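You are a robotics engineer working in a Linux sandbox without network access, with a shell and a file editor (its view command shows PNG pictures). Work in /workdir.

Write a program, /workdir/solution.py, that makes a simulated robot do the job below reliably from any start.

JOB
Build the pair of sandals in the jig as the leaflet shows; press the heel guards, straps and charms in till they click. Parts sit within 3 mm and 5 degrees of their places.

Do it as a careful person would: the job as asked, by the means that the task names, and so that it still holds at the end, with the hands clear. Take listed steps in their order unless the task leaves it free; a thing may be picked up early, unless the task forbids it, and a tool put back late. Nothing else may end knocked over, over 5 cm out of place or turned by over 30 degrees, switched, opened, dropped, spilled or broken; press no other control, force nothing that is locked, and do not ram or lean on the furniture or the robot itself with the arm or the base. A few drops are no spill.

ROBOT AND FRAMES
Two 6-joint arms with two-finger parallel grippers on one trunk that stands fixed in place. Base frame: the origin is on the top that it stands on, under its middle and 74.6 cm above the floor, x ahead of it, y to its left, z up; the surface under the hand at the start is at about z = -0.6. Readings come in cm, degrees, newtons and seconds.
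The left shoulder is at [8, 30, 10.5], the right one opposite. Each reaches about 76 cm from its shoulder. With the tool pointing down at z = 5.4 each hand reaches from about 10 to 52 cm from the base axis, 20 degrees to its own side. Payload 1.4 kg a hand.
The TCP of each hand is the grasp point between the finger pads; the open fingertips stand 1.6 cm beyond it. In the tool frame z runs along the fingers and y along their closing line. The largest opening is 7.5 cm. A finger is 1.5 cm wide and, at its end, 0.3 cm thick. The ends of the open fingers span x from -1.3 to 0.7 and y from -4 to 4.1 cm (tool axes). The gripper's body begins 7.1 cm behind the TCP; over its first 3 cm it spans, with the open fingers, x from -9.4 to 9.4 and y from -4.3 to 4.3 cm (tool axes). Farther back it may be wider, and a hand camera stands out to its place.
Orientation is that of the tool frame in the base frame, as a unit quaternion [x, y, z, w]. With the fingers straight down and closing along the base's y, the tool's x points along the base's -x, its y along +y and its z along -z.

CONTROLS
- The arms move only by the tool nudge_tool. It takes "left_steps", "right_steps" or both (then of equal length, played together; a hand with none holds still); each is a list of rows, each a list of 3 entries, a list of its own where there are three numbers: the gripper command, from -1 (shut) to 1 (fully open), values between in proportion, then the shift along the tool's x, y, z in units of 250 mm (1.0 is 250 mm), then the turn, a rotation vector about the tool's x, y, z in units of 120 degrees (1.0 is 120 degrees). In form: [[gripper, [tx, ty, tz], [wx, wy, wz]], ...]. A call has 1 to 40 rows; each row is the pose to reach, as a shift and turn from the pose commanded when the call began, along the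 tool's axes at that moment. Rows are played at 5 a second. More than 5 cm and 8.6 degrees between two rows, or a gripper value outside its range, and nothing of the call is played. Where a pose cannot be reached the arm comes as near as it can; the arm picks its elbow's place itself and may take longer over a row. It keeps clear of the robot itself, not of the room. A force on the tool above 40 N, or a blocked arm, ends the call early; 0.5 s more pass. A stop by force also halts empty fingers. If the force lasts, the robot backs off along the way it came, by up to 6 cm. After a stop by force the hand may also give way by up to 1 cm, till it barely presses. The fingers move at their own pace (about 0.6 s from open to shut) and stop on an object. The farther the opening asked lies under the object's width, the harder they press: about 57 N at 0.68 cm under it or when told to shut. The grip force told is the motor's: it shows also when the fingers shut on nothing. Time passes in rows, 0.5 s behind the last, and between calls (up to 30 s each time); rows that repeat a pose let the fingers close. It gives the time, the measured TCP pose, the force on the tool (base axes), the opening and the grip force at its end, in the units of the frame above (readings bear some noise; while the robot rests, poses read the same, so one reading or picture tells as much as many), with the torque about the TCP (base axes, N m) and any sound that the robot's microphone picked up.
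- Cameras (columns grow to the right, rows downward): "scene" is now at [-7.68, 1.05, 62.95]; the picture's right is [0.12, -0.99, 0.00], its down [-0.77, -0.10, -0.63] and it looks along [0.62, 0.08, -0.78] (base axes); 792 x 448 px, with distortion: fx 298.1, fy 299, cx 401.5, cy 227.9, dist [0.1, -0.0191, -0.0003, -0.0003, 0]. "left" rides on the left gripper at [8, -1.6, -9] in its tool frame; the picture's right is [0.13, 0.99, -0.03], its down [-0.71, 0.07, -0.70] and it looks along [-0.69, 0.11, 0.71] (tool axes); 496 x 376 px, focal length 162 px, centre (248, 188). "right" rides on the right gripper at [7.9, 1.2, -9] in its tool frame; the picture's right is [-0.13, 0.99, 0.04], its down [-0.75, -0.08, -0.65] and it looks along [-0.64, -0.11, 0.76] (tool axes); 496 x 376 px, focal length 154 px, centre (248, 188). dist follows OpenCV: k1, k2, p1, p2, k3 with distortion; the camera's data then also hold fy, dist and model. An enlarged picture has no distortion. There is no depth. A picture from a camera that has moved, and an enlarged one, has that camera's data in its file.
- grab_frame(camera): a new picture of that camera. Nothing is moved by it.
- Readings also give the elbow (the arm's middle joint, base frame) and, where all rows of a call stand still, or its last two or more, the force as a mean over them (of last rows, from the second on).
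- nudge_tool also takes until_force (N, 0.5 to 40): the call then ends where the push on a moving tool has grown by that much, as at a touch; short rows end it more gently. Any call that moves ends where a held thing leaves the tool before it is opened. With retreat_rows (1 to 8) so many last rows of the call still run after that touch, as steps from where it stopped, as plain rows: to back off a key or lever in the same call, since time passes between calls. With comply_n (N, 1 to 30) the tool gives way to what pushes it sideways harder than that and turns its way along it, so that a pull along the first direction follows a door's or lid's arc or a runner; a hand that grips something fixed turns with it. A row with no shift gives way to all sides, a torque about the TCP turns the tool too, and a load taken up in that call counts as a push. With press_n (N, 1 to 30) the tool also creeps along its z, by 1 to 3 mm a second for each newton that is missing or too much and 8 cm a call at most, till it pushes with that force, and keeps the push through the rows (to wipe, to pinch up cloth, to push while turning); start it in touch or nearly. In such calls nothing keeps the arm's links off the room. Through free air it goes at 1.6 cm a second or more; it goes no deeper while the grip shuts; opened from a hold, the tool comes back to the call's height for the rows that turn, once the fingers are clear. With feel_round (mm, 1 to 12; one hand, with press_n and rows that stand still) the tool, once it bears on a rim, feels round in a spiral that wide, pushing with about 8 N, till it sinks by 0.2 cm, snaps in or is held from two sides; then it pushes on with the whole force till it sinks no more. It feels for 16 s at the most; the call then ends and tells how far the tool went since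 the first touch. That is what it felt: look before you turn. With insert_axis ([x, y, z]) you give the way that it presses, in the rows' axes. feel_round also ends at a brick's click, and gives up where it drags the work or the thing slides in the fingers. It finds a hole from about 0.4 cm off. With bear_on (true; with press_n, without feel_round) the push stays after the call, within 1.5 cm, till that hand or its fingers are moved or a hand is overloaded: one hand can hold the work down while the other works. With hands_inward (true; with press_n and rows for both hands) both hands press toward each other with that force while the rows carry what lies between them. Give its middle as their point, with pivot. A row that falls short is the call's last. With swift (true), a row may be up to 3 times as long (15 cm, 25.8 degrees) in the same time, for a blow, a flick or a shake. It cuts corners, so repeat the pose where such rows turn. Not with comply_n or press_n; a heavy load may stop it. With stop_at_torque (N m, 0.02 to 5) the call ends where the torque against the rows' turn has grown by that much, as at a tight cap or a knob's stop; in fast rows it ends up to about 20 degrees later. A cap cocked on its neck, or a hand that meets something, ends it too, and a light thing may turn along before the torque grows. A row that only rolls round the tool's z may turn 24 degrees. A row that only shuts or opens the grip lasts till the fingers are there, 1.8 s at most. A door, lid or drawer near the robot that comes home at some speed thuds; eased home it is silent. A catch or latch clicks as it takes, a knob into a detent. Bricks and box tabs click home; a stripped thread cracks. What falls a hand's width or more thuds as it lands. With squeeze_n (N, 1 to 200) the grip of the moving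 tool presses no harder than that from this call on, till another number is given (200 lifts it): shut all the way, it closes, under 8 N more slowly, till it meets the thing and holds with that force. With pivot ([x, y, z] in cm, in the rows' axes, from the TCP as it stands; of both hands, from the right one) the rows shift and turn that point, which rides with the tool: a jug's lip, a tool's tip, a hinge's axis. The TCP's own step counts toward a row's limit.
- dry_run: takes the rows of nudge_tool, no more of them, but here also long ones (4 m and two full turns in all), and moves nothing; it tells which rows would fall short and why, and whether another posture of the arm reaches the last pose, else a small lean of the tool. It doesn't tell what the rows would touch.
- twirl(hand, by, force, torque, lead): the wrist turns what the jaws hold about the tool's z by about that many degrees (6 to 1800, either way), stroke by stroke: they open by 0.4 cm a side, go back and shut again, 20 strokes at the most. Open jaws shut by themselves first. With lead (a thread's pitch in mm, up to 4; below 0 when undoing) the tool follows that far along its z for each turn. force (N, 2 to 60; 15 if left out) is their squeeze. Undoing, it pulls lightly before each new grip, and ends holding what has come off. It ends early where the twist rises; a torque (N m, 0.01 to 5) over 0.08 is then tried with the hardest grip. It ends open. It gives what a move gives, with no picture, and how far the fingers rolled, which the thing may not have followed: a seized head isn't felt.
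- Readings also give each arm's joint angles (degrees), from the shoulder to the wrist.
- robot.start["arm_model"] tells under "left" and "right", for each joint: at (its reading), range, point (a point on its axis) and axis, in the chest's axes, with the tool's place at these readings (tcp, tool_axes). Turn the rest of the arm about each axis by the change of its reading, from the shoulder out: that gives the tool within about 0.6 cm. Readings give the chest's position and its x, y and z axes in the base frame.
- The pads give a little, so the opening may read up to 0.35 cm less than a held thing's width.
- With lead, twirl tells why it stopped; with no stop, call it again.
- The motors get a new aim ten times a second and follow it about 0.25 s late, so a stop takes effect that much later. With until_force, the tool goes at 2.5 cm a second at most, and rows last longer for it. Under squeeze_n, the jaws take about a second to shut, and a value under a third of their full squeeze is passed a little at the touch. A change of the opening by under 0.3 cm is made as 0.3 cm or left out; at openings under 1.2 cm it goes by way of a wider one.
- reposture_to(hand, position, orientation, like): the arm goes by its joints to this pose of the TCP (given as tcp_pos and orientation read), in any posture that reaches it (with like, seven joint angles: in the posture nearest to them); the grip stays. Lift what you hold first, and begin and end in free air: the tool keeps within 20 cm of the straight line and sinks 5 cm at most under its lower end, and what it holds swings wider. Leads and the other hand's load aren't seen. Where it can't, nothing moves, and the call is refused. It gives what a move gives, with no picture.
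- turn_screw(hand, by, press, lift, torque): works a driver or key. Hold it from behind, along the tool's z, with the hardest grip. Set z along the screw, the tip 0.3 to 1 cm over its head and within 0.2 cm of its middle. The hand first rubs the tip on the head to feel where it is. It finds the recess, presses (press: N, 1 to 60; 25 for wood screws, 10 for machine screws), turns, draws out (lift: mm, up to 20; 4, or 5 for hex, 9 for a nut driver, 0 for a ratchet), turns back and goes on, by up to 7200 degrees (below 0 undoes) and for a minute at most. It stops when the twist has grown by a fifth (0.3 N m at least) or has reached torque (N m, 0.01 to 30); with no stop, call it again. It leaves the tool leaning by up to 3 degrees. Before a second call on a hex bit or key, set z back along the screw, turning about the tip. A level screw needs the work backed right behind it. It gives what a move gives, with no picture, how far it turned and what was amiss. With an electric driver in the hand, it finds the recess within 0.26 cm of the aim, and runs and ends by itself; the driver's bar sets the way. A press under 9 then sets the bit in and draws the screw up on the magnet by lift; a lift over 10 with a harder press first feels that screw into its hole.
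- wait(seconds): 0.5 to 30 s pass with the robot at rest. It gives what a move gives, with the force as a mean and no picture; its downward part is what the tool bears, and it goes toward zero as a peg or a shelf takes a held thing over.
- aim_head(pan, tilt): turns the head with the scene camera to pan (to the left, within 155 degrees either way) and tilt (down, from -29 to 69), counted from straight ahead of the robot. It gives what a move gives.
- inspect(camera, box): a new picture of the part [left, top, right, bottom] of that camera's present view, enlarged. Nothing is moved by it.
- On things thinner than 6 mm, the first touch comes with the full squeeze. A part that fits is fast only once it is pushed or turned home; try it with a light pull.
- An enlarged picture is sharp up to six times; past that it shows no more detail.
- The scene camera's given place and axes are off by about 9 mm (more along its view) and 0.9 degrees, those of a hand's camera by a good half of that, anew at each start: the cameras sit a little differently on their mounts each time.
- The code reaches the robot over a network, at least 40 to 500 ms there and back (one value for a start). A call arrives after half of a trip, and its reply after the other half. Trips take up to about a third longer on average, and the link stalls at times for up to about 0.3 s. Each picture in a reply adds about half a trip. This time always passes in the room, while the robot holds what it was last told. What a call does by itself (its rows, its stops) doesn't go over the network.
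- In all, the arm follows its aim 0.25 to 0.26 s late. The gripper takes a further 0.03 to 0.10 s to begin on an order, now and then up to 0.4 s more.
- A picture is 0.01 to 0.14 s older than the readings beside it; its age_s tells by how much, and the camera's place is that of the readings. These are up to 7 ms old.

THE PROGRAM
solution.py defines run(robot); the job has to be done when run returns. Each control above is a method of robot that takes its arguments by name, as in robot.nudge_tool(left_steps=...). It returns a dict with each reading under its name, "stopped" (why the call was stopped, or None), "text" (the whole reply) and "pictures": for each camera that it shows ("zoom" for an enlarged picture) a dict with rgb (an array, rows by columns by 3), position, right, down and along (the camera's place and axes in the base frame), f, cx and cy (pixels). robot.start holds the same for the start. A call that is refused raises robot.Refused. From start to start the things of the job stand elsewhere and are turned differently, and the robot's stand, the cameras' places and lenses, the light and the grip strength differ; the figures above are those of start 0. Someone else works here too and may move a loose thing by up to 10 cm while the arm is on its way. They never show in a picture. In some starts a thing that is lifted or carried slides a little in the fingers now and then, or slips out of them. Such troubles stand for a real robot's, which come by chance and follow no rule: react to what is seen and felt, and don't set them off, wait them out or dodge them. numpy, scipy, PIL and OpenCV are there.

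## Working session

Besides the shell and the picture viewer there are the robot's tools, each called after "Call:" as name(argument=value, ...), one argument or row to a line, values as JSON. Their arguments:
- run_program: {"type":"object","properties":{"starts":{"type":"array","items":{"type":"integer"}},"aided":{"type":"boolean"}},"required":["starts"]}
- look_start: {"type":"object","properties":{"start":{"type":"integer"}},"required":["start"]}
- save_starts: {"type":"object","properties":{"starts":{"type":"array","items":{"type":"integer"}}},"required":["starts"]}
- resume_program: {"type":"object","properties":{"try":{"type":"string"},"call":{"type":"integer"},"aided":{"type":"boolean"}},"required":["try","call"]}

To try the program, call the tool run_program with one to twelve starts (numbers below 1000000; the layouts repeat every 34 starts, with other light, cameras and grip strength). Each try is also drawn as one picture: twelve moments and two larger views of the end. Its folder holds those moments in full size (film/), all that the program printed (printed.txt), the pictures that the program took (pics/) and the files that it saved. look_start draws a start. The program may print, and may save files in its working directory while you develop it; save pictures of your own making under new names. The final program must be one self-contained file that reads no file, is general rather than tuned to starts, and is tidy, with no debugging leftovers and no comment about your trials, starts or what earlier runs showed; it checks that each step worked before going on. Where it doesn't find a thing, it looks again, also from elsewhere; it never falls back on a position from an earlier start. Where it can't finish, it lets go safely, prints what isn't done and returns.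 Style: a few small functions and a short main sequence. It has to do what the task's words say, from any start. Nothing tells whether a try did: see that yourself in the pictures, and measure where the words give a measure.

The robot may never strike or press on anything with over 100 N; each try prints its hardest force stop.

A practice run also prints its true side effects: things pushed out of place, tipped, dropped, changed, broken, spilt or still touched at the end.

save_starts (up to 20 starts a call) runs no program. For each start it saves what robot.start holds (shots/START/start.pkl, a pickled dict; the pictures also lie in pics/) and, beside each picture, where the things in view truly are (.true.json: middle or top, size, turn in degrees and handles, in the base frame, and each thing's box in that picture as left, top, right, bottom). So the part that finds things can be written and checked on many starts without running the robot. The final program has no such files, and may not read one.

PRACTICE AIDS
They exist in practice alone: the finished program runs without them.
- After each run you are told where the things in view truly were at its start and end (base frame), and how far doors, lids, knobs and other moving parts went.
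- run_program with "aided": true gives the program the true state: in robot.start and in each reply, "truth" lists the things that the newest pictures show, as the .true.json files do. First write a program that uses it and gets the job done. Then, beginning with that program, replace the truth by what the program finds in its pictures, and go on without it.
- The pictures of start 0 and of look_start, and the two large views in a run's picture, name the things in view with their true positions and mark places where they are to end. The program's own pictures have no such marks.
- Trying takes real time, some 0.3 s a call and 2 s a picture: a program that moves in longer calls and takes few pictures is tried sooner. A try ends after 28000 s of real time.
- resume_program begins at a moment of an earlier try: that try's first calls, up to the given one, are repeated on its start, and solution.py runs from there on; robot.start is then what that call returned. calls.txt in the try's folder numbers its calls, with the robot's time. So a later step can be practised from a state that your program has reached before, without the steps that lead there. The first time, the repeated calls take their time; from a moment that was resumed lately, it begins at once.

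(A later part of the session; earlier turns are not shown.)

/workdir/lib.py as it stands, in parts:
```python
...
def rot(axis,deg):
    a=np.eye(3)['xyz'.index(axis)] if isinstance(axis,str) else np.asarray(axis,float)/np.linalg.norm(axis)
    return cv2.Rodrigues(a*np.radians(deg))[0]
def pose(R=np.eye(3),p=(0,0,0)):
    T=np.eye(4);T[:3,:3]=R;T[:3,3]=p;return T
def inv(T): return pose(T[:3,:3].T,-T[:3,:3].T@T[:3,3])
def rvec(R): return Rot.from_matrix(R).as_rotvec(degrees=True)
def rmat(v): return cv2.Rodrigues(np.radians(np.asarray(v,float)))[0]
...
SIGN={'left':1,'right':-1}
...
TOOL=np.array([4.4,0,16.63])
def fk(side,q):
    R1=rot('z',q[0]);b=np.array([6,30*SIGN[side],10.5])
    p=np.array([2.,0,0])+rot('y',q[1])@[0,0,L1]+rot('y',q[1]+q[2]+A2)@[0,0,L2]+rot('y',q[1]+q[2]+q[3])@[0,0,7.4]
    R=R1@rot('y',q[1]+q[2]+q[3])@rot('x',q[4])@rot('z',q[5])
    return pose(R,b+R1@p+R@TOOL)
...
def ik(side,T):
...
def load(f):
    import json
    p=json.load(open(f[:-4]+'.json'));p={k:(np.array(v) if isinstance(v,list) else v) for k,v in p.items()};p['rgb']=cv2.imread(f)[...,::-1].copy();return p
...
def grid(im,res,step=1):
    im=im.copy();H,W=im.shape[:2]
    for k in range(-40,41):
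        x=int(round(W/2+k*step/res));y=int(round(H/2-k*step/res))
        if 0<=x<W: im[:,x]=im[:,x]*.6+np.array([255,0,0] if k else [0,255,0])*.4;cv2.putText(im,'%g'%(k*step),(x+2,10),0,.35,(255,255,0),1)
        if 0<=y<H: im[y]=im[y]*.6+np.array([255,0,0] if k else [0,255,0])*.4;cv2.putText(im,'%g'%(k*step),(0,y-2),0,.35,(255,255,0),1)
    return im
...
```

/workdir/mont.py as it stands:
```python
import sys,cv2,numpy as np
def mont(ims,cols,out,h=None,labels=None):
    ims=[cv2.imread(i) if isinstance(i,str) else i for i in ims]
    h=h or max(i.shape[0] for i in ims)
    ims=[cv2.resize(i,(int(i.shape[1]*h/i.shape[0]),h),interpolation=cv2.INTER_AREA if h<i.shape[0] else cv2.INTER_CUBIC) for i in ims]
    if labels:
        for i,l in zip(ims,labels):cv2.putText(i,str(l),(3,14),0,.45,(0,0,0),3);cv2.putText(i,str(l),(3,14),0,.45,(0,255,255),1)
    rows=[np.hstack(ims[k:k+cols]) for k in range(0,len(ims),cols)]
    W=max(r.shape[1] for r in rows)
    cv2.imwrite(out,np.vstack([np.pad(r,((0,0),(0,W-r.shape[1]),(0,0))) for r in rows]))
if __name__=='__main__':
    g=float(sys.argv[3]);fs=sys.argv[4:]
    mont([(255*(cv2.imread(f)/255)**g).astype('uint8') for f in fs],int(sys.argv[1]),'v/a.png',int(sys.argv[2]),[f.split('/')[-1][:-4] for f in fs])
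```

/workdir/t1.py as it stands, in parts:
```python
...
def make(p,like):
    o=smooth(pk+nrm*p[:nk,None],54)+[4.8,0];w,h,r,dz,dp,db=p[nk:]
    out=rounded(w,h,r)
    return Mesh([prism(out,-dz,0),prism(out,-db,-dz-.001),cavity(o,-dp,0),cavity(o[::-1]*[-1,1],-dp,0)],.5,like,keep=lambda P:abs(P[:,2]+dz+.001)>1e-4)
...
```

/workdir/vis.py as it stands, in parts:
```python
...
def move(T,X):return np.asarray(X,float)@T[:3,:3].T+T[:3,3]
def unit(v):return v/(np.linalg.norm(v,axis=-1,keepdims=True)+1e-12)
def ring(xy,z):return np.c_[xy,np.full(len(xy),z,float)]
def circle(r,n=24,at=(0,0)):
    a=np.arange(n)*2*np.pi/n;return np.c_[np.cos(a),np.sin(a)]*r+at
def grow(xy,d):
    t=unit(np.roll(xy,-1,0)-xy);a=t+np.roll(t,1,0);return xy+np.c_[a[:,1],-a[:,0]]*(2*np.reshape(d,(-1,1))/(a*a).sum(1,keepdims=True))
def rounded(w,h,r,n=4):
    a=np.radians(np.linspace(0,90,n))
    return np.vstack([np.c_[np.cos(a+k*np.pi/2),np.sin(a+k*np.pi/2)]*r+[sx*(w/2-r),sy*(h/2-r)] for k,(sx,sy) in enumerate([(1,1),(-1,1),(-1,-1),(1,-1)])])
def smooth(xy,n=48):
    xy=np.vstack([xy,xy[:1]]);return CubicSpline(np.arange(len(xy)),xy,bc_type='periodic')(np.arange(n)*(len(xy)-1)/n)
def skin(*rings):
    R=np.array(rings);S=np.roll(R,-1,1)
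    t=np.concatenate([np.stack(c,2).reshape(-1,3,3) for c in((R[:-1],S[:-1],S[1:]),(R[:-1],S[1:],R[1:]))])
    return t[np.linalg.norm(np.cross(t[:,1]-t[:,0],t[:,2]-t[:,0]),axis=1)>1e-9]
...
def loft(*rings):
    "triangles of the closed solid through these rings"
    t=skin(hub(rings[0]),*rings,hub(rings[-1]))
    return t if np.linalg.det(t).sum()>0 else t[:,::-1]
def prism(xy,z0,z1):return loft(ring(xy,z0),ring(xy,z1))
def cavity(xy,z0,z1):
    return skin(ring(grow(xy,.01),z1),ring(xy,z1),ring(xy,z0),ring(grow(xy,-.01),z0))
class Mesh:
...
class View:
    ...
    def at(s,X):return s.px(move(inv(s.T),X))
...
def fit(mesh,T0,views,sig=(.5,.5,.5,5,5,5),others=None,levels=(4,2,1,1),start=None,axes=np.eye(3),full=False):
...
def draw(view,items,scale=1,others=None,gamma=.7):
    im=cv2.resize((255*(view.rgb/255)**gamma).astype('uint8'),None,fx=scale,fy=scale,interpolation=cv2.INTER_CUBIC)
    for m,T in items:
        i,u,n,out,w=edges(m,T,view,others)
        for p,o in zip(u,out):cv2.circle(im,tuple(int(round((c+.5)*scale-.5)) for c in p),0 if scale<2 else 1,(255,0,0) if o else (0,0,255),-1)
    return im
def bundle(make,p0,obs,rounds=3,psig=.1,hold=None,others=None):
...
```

```bash
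cd /workdir; cat > models.py <<'E'
from vis import *
POCKET=np.array([[4.8,-8.64],[6.45,-8.39],[7.75,-7.11],[8.12,-5.04],[8.35,-2.02],[8.58,.99],[8.6,4.02],[8.01,6.47],[6.53,8.14],[4.6,8.59],[2.82,7.97],[1.76,6.33],[1.45,3.98],[1.52,1.02],[1.74,-1.98],[1.94,-4.99],[2.25,-6.98],[3.24,-8.23]])
def mirror(xy):return xy[::-1]*[-1,1]
o=smooth(POCKET,54);out=rounded(21,21,.5)
JIG=Mesh([prism(out,-.61,0),prism(out,-.98,-.611),cavity(o,-.61,0),cavity(mirror(o),-.61,0)],.5,keep=lambda P:abs(P[:,2]+.611)>1e-4)
def chain(side,q):
    "joint axes, points on them, tool pose"
    R=rot('z',q[0]);p=np.array([6,30*SIGN[side],10.5]);A,P=[R[:,2]],[p]
    for ax,d,a in(('y',[2,0,0],q[1]),('y',[0,0,26.4],q[2]),('y',[-6,0,24.5],q[3]),('x',[0,0,7.4],q[4]),('z',[0,0,0],q[5])):
        p=p+R@d;R=R@rot(ax,a);A.append(R[:,'xyz'.index(ax)]);P.append(p)
    return np.array(A),np.array(P),pose(R,p+R@TOOL)
def terms(side,q,qc):
    A,P,T=chain(side,q);h=P[5]+T[:3,:3]@[.5,0,7]
    c=np.array([(P[1]+P[2])/2*1.2,(P[2]+P[3])/2,(P[3]+P[4])/2*.5,P[4]*.4,h*.8]);m=np.array([1.2,1,.5,.4,.8])
    tau=[0]+[np.cross(c[j-1:].sum(0)-m[j-1:].sum()*P[j],[0,0,-1])@A[j]/10 for j in range(1,6)]
    return np.hstack([np.eye(6),np.diag(tau),np.diag(np.tanh(4*(qc-q)))])
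class Calib:
    SD=np.r_[[1,1,1.5,2,2,2],[.01,.08,.15,.3,.3,.3],[.1,.05,.05,.05,.05,.05],[.5]*3,[.7]*3]
    def __init__(s,J,M):
        s.J,s.M0,s.obs=J.copy(),M,[];s.x0=np.r_[[0]*12,-.2,-.03,0,0,-.03,-.07,[0]*6];s.x={k:s.x0.copy() for k in M}
    def mount(s,side):x=s.x[side];return s.M0[side]@pose(rmat(x[21:]),x[18:21])
    def tool(s,side,q,qc):return fk(side,q+terms(side,q,qc)@s.x[side][:18])
    def cam(s,side,q,qc):return s.tool(side,q,qc)@s.mount(side)
    def solve(s):
        for it in range(4):
            H=np.diag(np.r_[[1/4,1/4,1,1/25],1/s.SD**2,1/s.SD**2]);g=np.r_[[0]*4,(s.x0-s.x['left'])/s.SD**2,(s.x0-s.x['right'])/s.SD**2];res=[]
            for side,q,qc,CJ in s.obs:
                B=terms(side,q,qc);A,P,T=chain(side,q+B@s.x[side][:18]);C=T@s.mount(side);S=C@CJ;X=S[:3,3]
                r=np.r_[s.J[:3,3]-X,rvec(s.J[:3,:3]@S[:3,:3].T)];G=np.zeros((6,52));G[:3,:3]=-np.eye(3);G[5,3]=-1;k=4+24*(side=='right');Rc=C[:3,:3]
                G[:,k:k+18]=np.c_[np.radians(np.cross(A,X-P)),A].T@B;G[:3,k+18:k+21]=Rc;G[:,k+21:k+24]=np.c_[np.radians(np.cross(Rc.T,X-C[:3,3])),Rc.T].T
                w=1/np.r_[[.05]*3,[.12]*3]**2;w=w/(1+(r*r*w).sum()/30*(it>1));H+=G.T@(G*w[:,None]);g+=G.T@(w*r);res.append(r)
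            d=np.linalg.solve(H,g);s.J=pose(rot('z',d[3])@s.J[:3,:3],s.J[:3,3]+d[:3]);s.x['left']+=d[4:28];s.x['right']+=d[28:]
        return np.array(res)
def multifit(m,T0,views,sig,good=.7,n=25,spread=(.7,2),levels=(8,4,2,1,1),others=None):
    rng=np.random.default_rng(0);best=fit(m,T0,views,sig,others,levels)
    for t in range(n):
        if best[1]>good:break
        r=fit(m,T0,views,sig,others,levels,start=pose(rmat(rng.normal(0,spread[1],3))@T0[:3,:3],T0[:3,3]+rng.normal(0,spread[0],3)))
        if r[1]>best[1]:best=r
    return best
def geo(path='runs/011_start0/data.pkl'):
    import pickle,os
    d=pickle.load(open(path,'rb'));f=path+'.cal'
    for e in d['data']:e['q']={s:ik(s,e['T'][s]) for s in SIGN}
    if os.path.exists(f):cal=pickle.load(open(f,'rb'))
    else:
        cal=Calib(d['J'],d['M'])
        for e in d['data']:
            if e['tag']=='jig':
                v=View(e['pic']);J,sc=multifit(JIG,d['J'],[v],(20,20,20,50,50,50))
                if sc>.65:cal.obs.append((e['side'],e['q'][e['side']],e['qc'][e['side']],inv(v.T)@J))
        r=cal.solve();print(len(r),r.std(0),cal.J,cal.x);pickle.dump(cal,open(f,'wb'))
    for e in d['data']:
        s=e['side'];e['v']=View(e['pic'],cal.cam(s,e['q'][s],e['qc'][s]))
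    return d['data'],cal
def vortho(v,F,w,h,res):
    x,y=np.meshgrid(np.arange(-w/2,w/2,res)+res/2,-(np.arange(-h/2,h/2,res)+res/2))
    u=v.at(move(F,np.stack([x,y,0*x],-1).reshape(-1,3))).reshape(*x.shape,2).astype('f')
    return cv2.remap(v.rgb,u,None,cv2.INTER_CUBIC)
E
python3 - <<'E'
from models import *
from mont import mont
D,cal=geo()
import collections;print(collections.Counter(e['tag'] for e in D))
S=[e for e in D if e['tag']=='soleR']
F=pose(rot('z',-61),[35.5,40.5,cal.J[2,3]-.98+2.1])
ims=[]
for e in S:print(move(inv(F),e['v'].T[:3,3]),e['v'].f[0],end=';')
for k,yy in((0,4.25),(6,-4.25)):
  ims.append(grid(vortho(S[k]['v'],F@pose(p=[0,yy,0]),9,10,.0125),.0125,.5)[...,::-1].copy())
mont(ims,2,'v/a.png')
E
```

```text
32 [0.09 0.09 0.14 0.24 0.15 0.21] [[ 0.02  1.    0.   38.31]
 [-1.    0.02  0.   -3.64]
 [ 0.    0.    1.    0.54]
 [ 0.    0.    0.    1.  ]] {'left': array([-0.11,  0.49, -0.04, -0.67,  0.95,  1.8 ,  0.  ,  0.05, -0.1 ,  0.08, -0.05, -0.03, -0.15, -0.06,  0.12,  0.1 , -0.  , -0.07,  0.26, -0.16, -0.02,
       -0.38, -0.68, -0.54]), 'right': array([-0.19,  0.13,  0.32, -0.17,  1.89, -1.41,  0.  ,  0.02, -0.01,  0.3 , -0.45,  0.02, -0.19, -0.04, -0.1 ,  0.05, -0.03, -0.02, -0.33, -0.02,  0.64,
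       -0.42,  0.08,  0.06])}
Counter({'jig': 32, 'finger': 14, 'soleR': 13, 'strap': 6, 'bedL': 6, 'round': 5, 'guard': 5, 'ball': 5, 'star': 5, 'heart': 5, 'square': 5, 'cloud': 4, 'green': 4, 'rack': 4, 'own': 3})
[-4.27 -2.75 12.07] 507.4;[ 8.17 -0.78 12.47] 520.4;[-13.95   1.21   9.09] 640.9;[ 3.82 -9.63  9.91] 640.9;[-7.45  1.22 12.32] 520.4;[ -4.79 -11.13  12.44] 516.0;[ 7.99 -9.01 12.61] 520.4;[-14.12  -7.17   9.55] 640.9;[  3.56 -18.13  10.12] 640.9;[ 0.73 -0.21 21.44] 387.8;[-8.81  5.16 18.76] 382.9;[ -1.5  -10.96  18.43] 390.3;[11.23 -0.34 18.59] 390.3;
```

View /workdir/v/a.png

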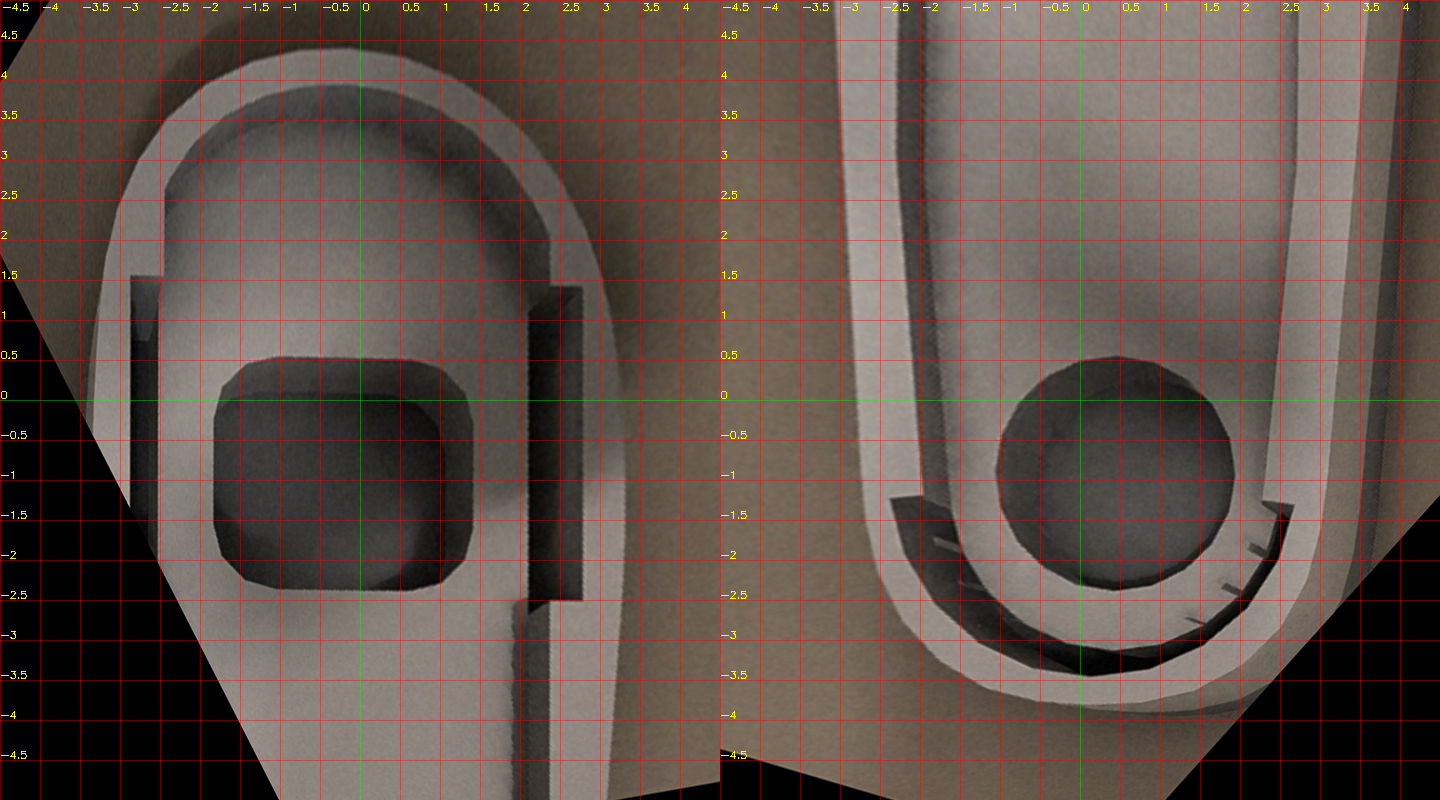

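```bash
cd /workdir
python3 - <<'E'
from models import *
from mont import mont
D,cal=geo()
S=[e for e in D if e['tag']=='soleR']
o=grow(smooth(POCKET,54)-[5.02,0],-.09)
m=Mesh([prism(o,-2.1,0)],.3,keep=lambda P:P[:,2]>-.1)
F=pose(rot('z',-61),[35.5,40.5,cal.J[2,3]-.98+2.1])
T,sc=multifit(m,F,[S[9]['v']],(1,1,1,.3,.3,5),.8);print(T,sc)
ims=[grid(vortho(S[9]['v'],T@pose(rot('z',90)),19,8,.0135),.0135,1)[...,::-1].copy()]
B=[e for e in D if e['tag']=='bedL']
for e in B:print(e['v'].T[:3,3])
F=pose(rot('z',94),[20.2,20.3,cal.J[2,3]-.98+.9])
ims.append(grid(vortho(B[0]['v'],F@pose(rot('z',90)),19,8,.0135),.0135,1)[...,::-1].copy())
mont(ims,1,'v/a.png')
E
```

```text
[[ 0.48  0.88  0.   35.81]
 [-0.88  0.48  0.   40.46]
 [-0.   -0.    1.    0.99]
 [ 0.    0.    0.    1.  ]] 0.9401642582106644
[20.16 20.13 20.1 ]
[ 8.73 26.47 16.99]
[ 8.56 21.28 18.2 ]
[18.69  8.64 15.12]
[ 6.6  18.68 20.71]
[15.17 13.3  21.46]
```

View /workdir/v/a.png

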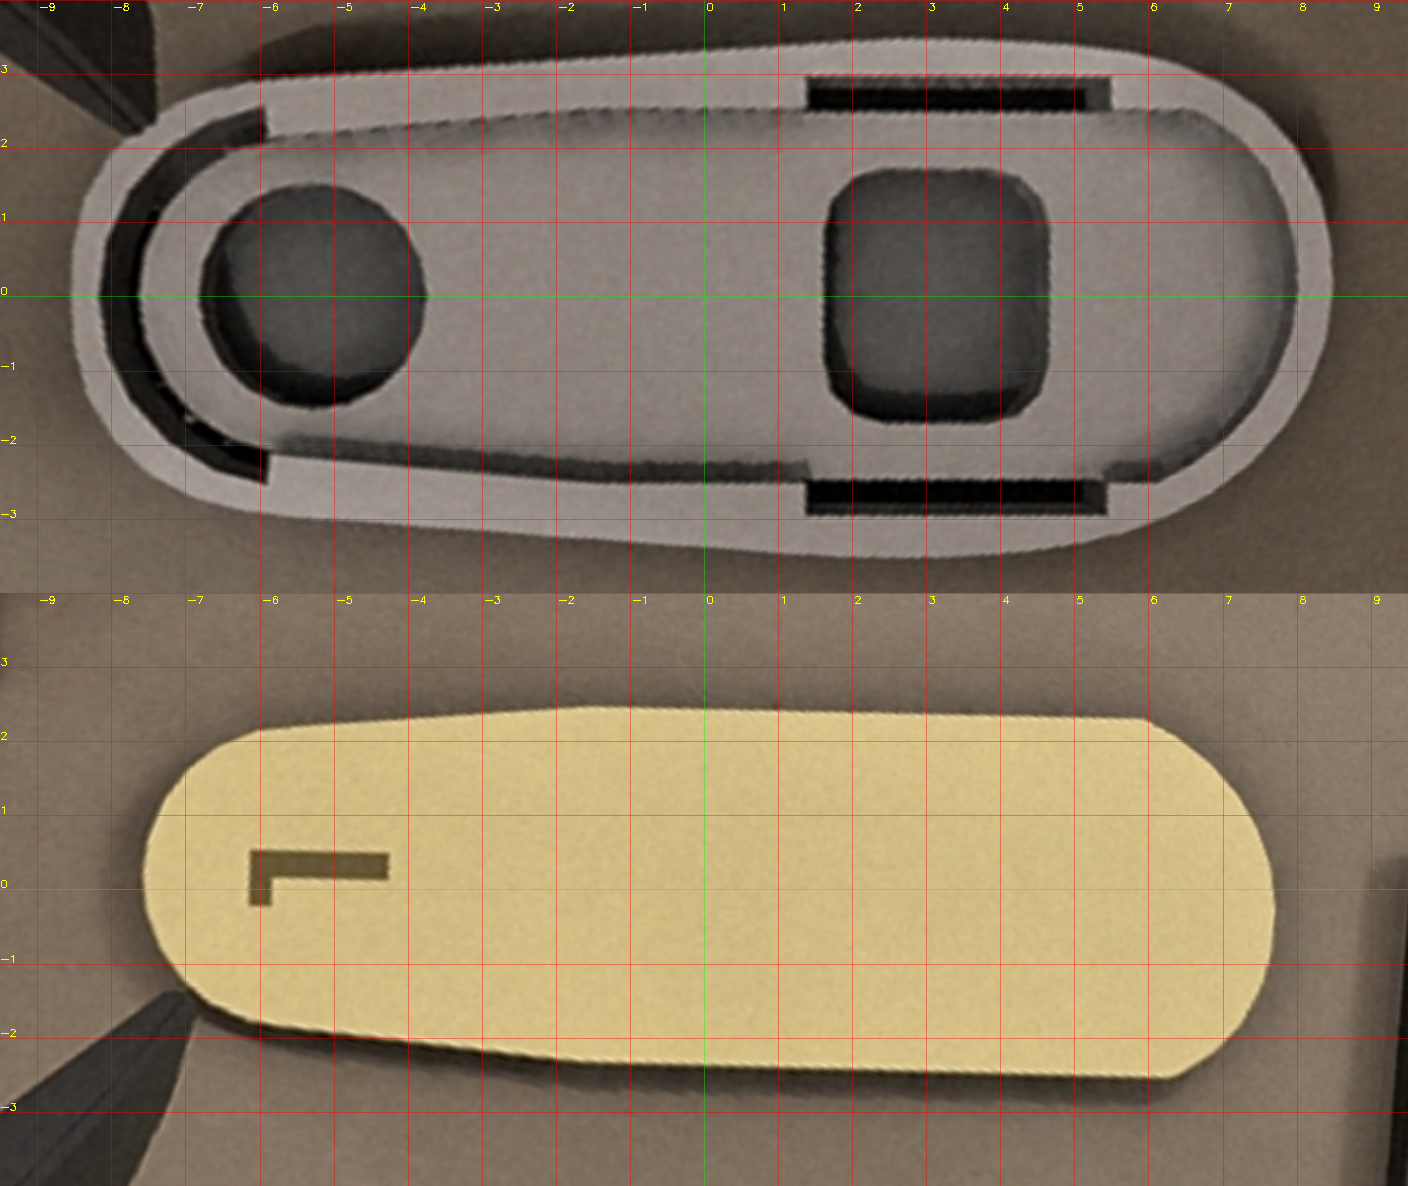

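```bash
cd /workdir; cat > t4.py <<'E'
from models import *
from mont import mont
np.set_printoptions(precision=3)
D,cal=geo()
def arc(r,a0,a1,n,cy=0):
    a=np.radians(np.linspace(a0,a1,n));return np.c_[r*np.cos(a),cy+r*np.sin(a)]
def run(tag,make,P,T0,sig=(1,1,1,3,3,3),rounds=5,sel=None,good=.6,spread=(.3,1.5),levels=(8,4,2,1,1),starts=None,fixed=None):
    names=list(P);p0=np.array([P[k][0] for k in names]);ps=np.array([P[k][1] for k in names])
    mk=lambda p,like:make(like=like,**dict(zip(names,p)))
    m=mk(p0,None);obs=[]
    for k,e in enumerate([e for e in D if e['tag']==tag]):
        if sel and k not in sel:continue
        T,sc=max((multifit(m,t,[e['v']],sig,good,spread=spread,levels=levels,n=12) for t in (starts or [T0])),key=lambda r:r[1]);obs.append([T,[e['v']],sig])
    p,sd=bundle(mk,p0,obs,rounds,ps);m=mk(p,None)
    print({k:round(float(x),3) for k,x in zip(names,p)});sc=[]
    for o in obs:o[0],s=fit(m,o[0],o[1],sig,levels=(2,1,1));sc.append(s)
    print(np.array(sc));return p,m,obs
def show(m,obs,cols=3,n=6,scale=1,out='v/a.png'):
    mont([draw(o[1][0],[(m,o[0])],scale)[...,::-1].copy() for o in obs[:n]],cols,out)
toe=np.array([(2.1,6.8),(1.5,7.4),(.8,7.8),(-.1,7.97),(-1,7.8),(-1.8,7.4)]);tn=unit(toe-[0,5.3])
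def sole(like,sh,cx,cy,w,so,s0,s1,ym,wh,yh,ro,ri,yc,ya,yb,d,pr,py,qw,qh,qr,qy,pd,H,**t):
    o=grow(smooth(POCKET,54)-[cx,cy],-sh)
    side=np.array([(wh,yh),(w,ym),(w,s0),(so,s0),(so,s1),(w,s1)]);a=np.degrees(np.arcsin((yc-yh)/ro))
    rec=np.vstack([side,[(w,ya)],toe+tn*np.array(list(t.values()))[:,None],[(-w,yb)],mirror(side),arc(ro,180+a,360-a,11,yc)])
    return Mesh([prism(o,-H,0),cavity(rec,-d,0),cavity(circle(pr,20,(0,py)),-d-pd,-d),cavity(rounded(qw,qh,qr)+[0,qy],-d-pd,-d),
        skin(ring(arc(ri-.01,200,340,9,yc),-d),ring(arc(ri,200,340,9,yc),-d),ring(arc(ri,200,340,9,yc),-d-.9))[:,::-1]],.3,like,keep=lambda P:(P[:,2]>-d-pd-.01)|(P[:,2]<-H+.01))
if __name__=='__main__':
  P=dict(sh=(.09,1e-3),cx=(5.02,.1),cy=(0,.1),w=(2.5,.1),so=(2.95,.1),s0=(1.37,.1),s1=(5.45,.1),ym=(-1.5,.2),wh=(2.1,.1),yh=(-5.9,.1),ro=(2.6,.1),ri=(2.15,.1),yc=(-5.55,.1),ya=(6.1,.2),yb=(6.6,.2),d=(.6,.2),pr=(1.58,.1),py=(-5.5,.1),qw=(3.55,.1),qh=(3.15,.1),qr=(.9,.2),qy=(3.25,.1),pd=(.8,.2),H=(2.1,.2),**{f't{i}':(0,.1) for i in range(6)})
  P['cx']=(5.02,.02);P['cy']=(0,.02)
  F=pose(rot('z',-61),[35.6,40.5,1.3])
  p,m,obs=run('soleR',sole,P,F,rounds=7);show(m,[obs[i] for i in(0,2,4,6,7,10)]);print(m.V.min(0),m.V.max(0));print(toe+tn*p[-6:,None]);print(np.array([o[0][:3,3] for o in obs]).T)
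E
python3 t4.py
```

```text
round 0 score 0.485 rms 0.69
round 1 score 0.558 rms 0.62
round 2 score 0.622 rms 0.55
round 3 score 0.705 rms 0.46
round 4 score 0.756 rms 0.37
round 5 score 0.757 rms 0.37
round 6 score 0.756 rms 0.37
{'sh': 0.09, 'cx': 5.001, 'cy': 0.011, 'w': 2.544, 'so': 2.971, 's0': 1.326, 's1': 5.447, 'ym': -1.531, 'wh': 2.144, 'yh': -5.935, 'ro': 2.572, 'ri': 2.189, 'yc': -5.624, 'ya': 6.113, 'yb': 6.65, 'd': 0.495, 'pr': 1.569, 'py': -5.424, 'qw': 3.541, 'qh': 3.13, 'qr': 0.865, 'qy': 3.184, 'pd': 0.782, 'H': 2.085, 't0': 0.037, 't1': 0.051, 't2': 0.049, 't3': 0.055, 't4': 0.12, 't5': 0.12}
[0.749 0.797 0.741 0.804 0.756 0.753 0.772 0.732 0.749 0.713 0.751 0.721 0.801]
[-3.465 -8.567 -2.085] [3.548 8.489 0.   ]
[[ 2.13   6.822]
 [ 1.53   7.442]
 [ 0.815  7.846]
 [-0.102  8.025]
 [-1.045  7.912]
 [-1.878  7.491]]
[[36.128 35.854 36.026 36.126 35.851 36.202 35.951 35.986 36.142 35.866 35.684 35.854 35.911]
 [40.688 40.808 40.534 40.624 40.391 40.621 40.785 40.495 40.707 40.495 40.11  40.473 40.671]
 [ 1.173  1.154  0.926  1.179  1.125  1.302  1.222  0.994  1.371  0.999  0.826  0.725  1.194]]
```

View /workdir/v/a.png

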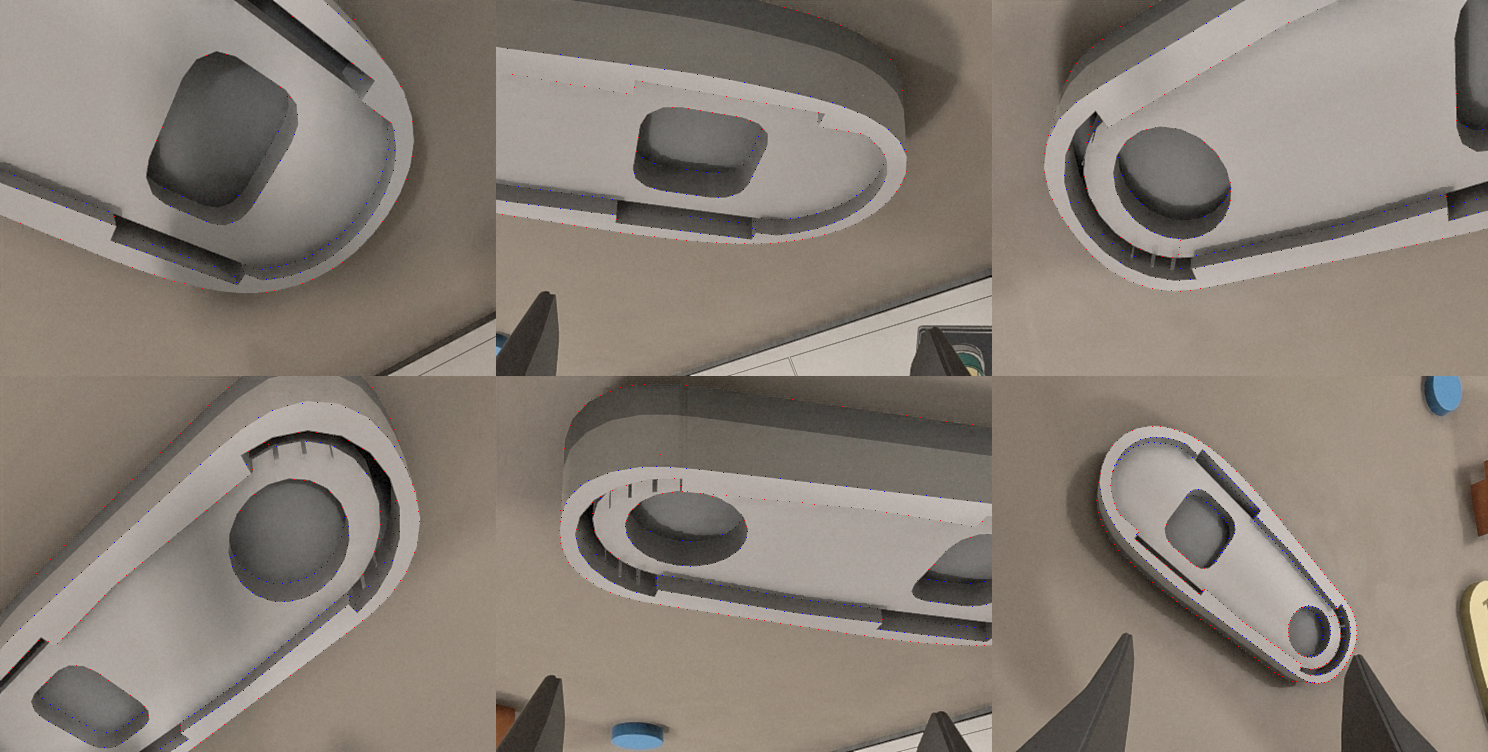

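```bash
cd /workdir; cat > t5.py <<'E'
from t4 import *
import sys
def bed(like,w,ym,wh,yc,ya,yb,H,**t):
    o=np.vstack([[(w,ym),(w,ya)],toe+tn*np.array(list(t.values()))[:,None],[(-w,yb),(-w,ym)],arc(wh,186,354,13,yc)])
    return Mesh([prism(mirror(o),-H,0)],.3,like)
def cushion(like,r,H,c):
    o=circle(r,20);return Mesh([loft(ring(o,-H),ring(o,-c),ring(grow(o,-c),0))],.1,like)
def square(like,w,h,r,H,c):
    o=rounded(w,h,r);return Mesh([loft(ring(o,-H),ring(o,-c),ring(grow(o,-c),0))],.1,like)
def guard(like,ro,ri,a,H,ch,co,ci,n=12):
    sec=np.array([(ri,H),(ro,H),(ro,ch),(ro-co,0),(ri+ci,0),(ri,ch)])
    return Mesh([loft(*[np.c_[sec[:,0]*np.cos(t),sec[:,0]*np.sin(t),sec[:,1]] for t in np.radians(np.linspace(180+a,360-a,n+1))])],.15,like)
def strap(like,w,t,L,Lt,zt,H,rx,rz,hr,hp,tt):
    a=np.radians(np.linspace(0,90,7));half=np.vstack([[(w,zt)],np.c_[w-rx+rx*np.cos(a),H-rz+rz*np.sin(a)]]);out=np.vstack([half,mirror(half)])
    n=np.vstack([[(1,0)],np.c_[np.cos(a),np.sin(a)]]);inn=out-t*np.vstack([n,mirror(n)])
    S=[loft(*[np.array([(o[0],-L/2,o[1]),(o[0],L/2,o[1]),(i[0],L/2,i[1]),(i[0],-L/2,i[1])]) for o,i in zip(out,inn)])]
    for s in(1,-1):S.append(prism(rounded(tt,Lt,.01,2)+[s*(w-t/2),0],0,zt+.001))
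    S+=[cavity(circle(hr,12,(0,y)),H-t,H) for y in(-hp,0,hp)]
    return Mesh(S,.2,like,keep=lambda P:abs(P[:,2]-zt-.001)>1e-4)
if __name__=='__main__':
  ims=[]
  def add(m,obs,idx):ims.extend(draw(obs[i][1][0],[(m,obs[i][0])])[...,::-1].copy() for i in idx);print(m.V.min(0),m.V.max(0),np.array([o[0][:3,3] for o in obs]).mean(0))
  P=dict(w=(2.47,.1),ym=(-1.53,.2),wh=(2.1,.1),yc=(-5.62,.01),ya=(6.1,.2),yb=(6.6,.2),H=(.9,.1),**{f't{i}':(0,.1) for i in range(6)});P['w']=(2.47,.002)
  p,m,obs=run('bedL',bed,P,pose(rot('z',94),[20.2,20.3,.2]));add(m,obs,[3]);print(toe+tn*p[-6:,None])
  p,m,obs=run('round',cushion,dict(r=(1.5,.001),H=(.8,.1),c=(.05,.05)),pose(rot('z',24),[42.2,19.6,0]),(.5,.5,.5,1,1,1));add(m,obs,[2])
  p,m,obs=run('square',square,dict(w=(3.4,.001),h=(3,.05),r=(.8,.2),H=(.8,.1),c=(.05,.05)),pose(rot('z',140),[43.3,-29.5,.2]),(.5,.5,.5,1,1,5)) if 0 else (p,m,obs)
  p,m,obs=run('strap',strap,dict(w=(2.9,.002),t=(.3,.1),L=(5.6,.1),Lt=(3.9,.2),zt=(1,.2),H=(4.6,.1),rx=(1.7,.3),rz=(1.7,.3),hr=(.26,.1),hp=(1.8,.2),tt=(.29,.05)),pose(rot('z',85),[33.7,15.2,-.7]),rounds=8);add(m,obs,[0,1,3,4])
  c=pose(p=[0,1.47,-1.8])
  st=[pose(rot('z',134+k)@rot('x',90),[34,-27.2,.6])@c for k in(0,180)]
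  p,m,obs=run('guard',guard,dict(ro=(2.52,.05),ri=(2.23,.05),a=(11,3),H=(3.6,.002),ch=(.2,.1),co=(.08,.05),ci=(.08,.05)),st[0],starts=st,rounds=7,good=.8);add(m,obs,[0,1,3]);print([rvec(o[0][:3,:3]@rot('x',-90))[2] for o in obs])
  mont(ims,3,'v/a.png')
E
python3 t5.py | grep -v "^round [0-3]"
```

```text
round 4 score 0.864 rms 0.23
{'w': 2.47, 'ym': -1.526, 'wh': 2.091, 'yc': -5.62, 'ya': 6.111, 'yb': 6.603, 'H': 0.82, 't0': -0.025, 't1': -0.007, 't2': -0.024, 't3': -0.009, 't4': 0.042, 't5': 0.051}
[0.981 0.896 0.91  0.814 0.909 0.672]
[-2.47  -7.711 -0.82 ] [2.47  7.961 0.   ] [20.522 20.369  0.047]
[[ 2.08   6.786]
 [ 1.496  7.394]
 [ 0.793  7.777]
 [-0.1    7.961]
 [-1.016  7.839]
 [-1.833  7.439]]
round 4 score 0.124 rms 0.72
{'r': 1.5, 'H': 0.794, 'c': 0.044}
[0.268 0.091 0.12  0.087 0.094]
[-1.5   -1.5   -0.793] [1.5 1.5 0. ] [41.932 19.207 -0.29 ]
round 4 score 0.674 rms 0.42
round 5 score 0.675 rms 0.42
round 6 score 0.674 rms 0.42
round 7 score 0.674 rms 0.42
{'w': 2.9, 't': 0.37, 'L': 5.549, 'Lt': 3.82, 'zt': 1.0, 'H': 4.614, 'rx': 2.034, 'rz': 1.875, 'hr': 0.27, 'hp': 1.881, 'tt': 0.304}
[0.817 0.733 0.696 0.672 0.564 0.562]
[-2.9   -2.775  0.   ] [2.9   2.775 4.614] [33.724 15.309 -0.716]
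round 4 score 0.638 rms 0.47
round 5 score 0.637 rms 0.47
round 6 score 0.638 rms 0.48
{'ro': 2.538, 'ri': 2.254, 'a': 11.019, 'H': 3.6, 'ch': 0.083, 'co': 0.053, 'ci': 0.041}
[0.653 0.755 0.562 0.597 0.631]
[-2.491 -2.538  0.   ] [ 2.491 -0.431  3.6  ] [ 33.683 -27.693   1.721]
[np.float64(133.92011121874015), np.float64(133.5601597431761), np.float64(-46.13989741616685), np.float64(133.50658509368708), np.float64(-46.322240662170955)]
```

View /workdir/v/a.png

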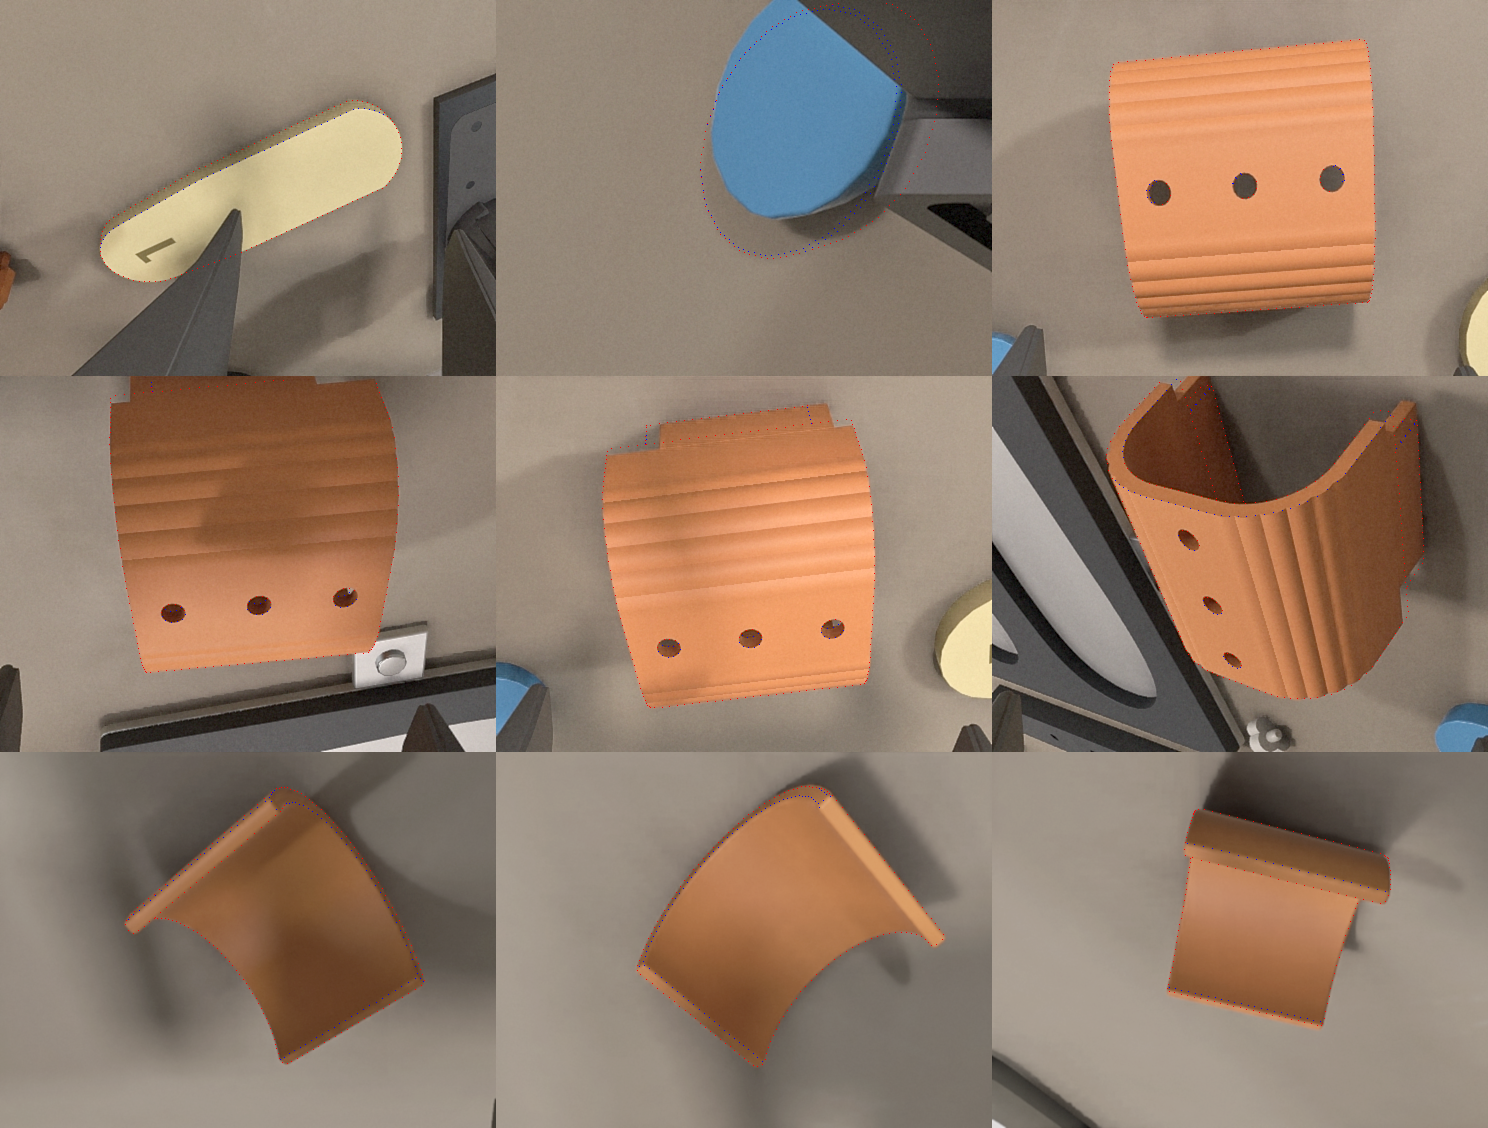

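```bash
cd /workdir; python3 - <<'E'
s=open('t5.py').read()
s=s.replace("hr,hp,tt):","hr,hp,tt,ty,hy):").replace("[s*(w-t/2),0]","[s*(w-tt/2-.001),ty]").replace("(0,y)),H-t","(0,y+hy)),H-t")
open('t5.py','w').write(s)
E
cat > t6.py <<'E'
from t5 import *
best=None
for ty in(.35,-.35):
  p,m,obs=run('strap',strap,dict(w=(2.9,.05),t=(.37,.1),L=(5.6,.002),Lt=(3.9,.2),zt=(1,.2),H=(4.6,.1),rx=(2,.3),rz=(1.9,.3),hr=(.27,.1),hp=(1.9,.2),tt=(.3,.05),ty=(ty,.2),hy=(0,.1)),pose(rot('z',85),[33.7,15.3,-.7]),rounds=6)
G=[e for e in D if e['tag']=='guard']
ims=[cv2.resize(e['v'].rgb[40:340,90:410,::-1],None,fx=1.6,fy=1.6,interpolation=cv2.INTER_CUBIC) for e in G]
ims.append(cv2.resize(load('runs/008_start0/pics/039_zoom.png')['rgb'][10:310,100:420,::-1],None,fx=1.6,fy=1.6,interpolation=cv2.INTER_CUBIC))
mont([(255*(i/255)**.7).astype('uint8') for i in ims],3,'v/a.png')
E
python3 t6.py | grep -v "^round [0-4]"
```

```text
round 5 score 0.709 rms 0.41
{'w': 2.927, 't': 0.37, 'L': 5.6, 'Lt': 3.977, 'zt': 0.977, 'H': 4.592, 'rx': 2.041, 'rz': 1.895, 'hr': 0.272, 'hp': 1.898, 'tt': 0.358, 'ty': 0.397, 'hy': -0.001}
[0.812 0.752 0.719 0.703 0.624 0.641]
round 5 score 0.660 rms 0.43
{'w': 2.926, 't': 0.37, 'L': 5.6, 'Lt': 3.867, 'zt': 1.0, 'H': 4.59, 'rx': 2.041, 'rz': 1.894, 'hr': 0.272, 'hp': 1.898, 'tt': 0.363, 'ty': -0.326, 'hy': -0.001}
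[0.809 0.724 0.684 0.645 0.538 0.562]
```

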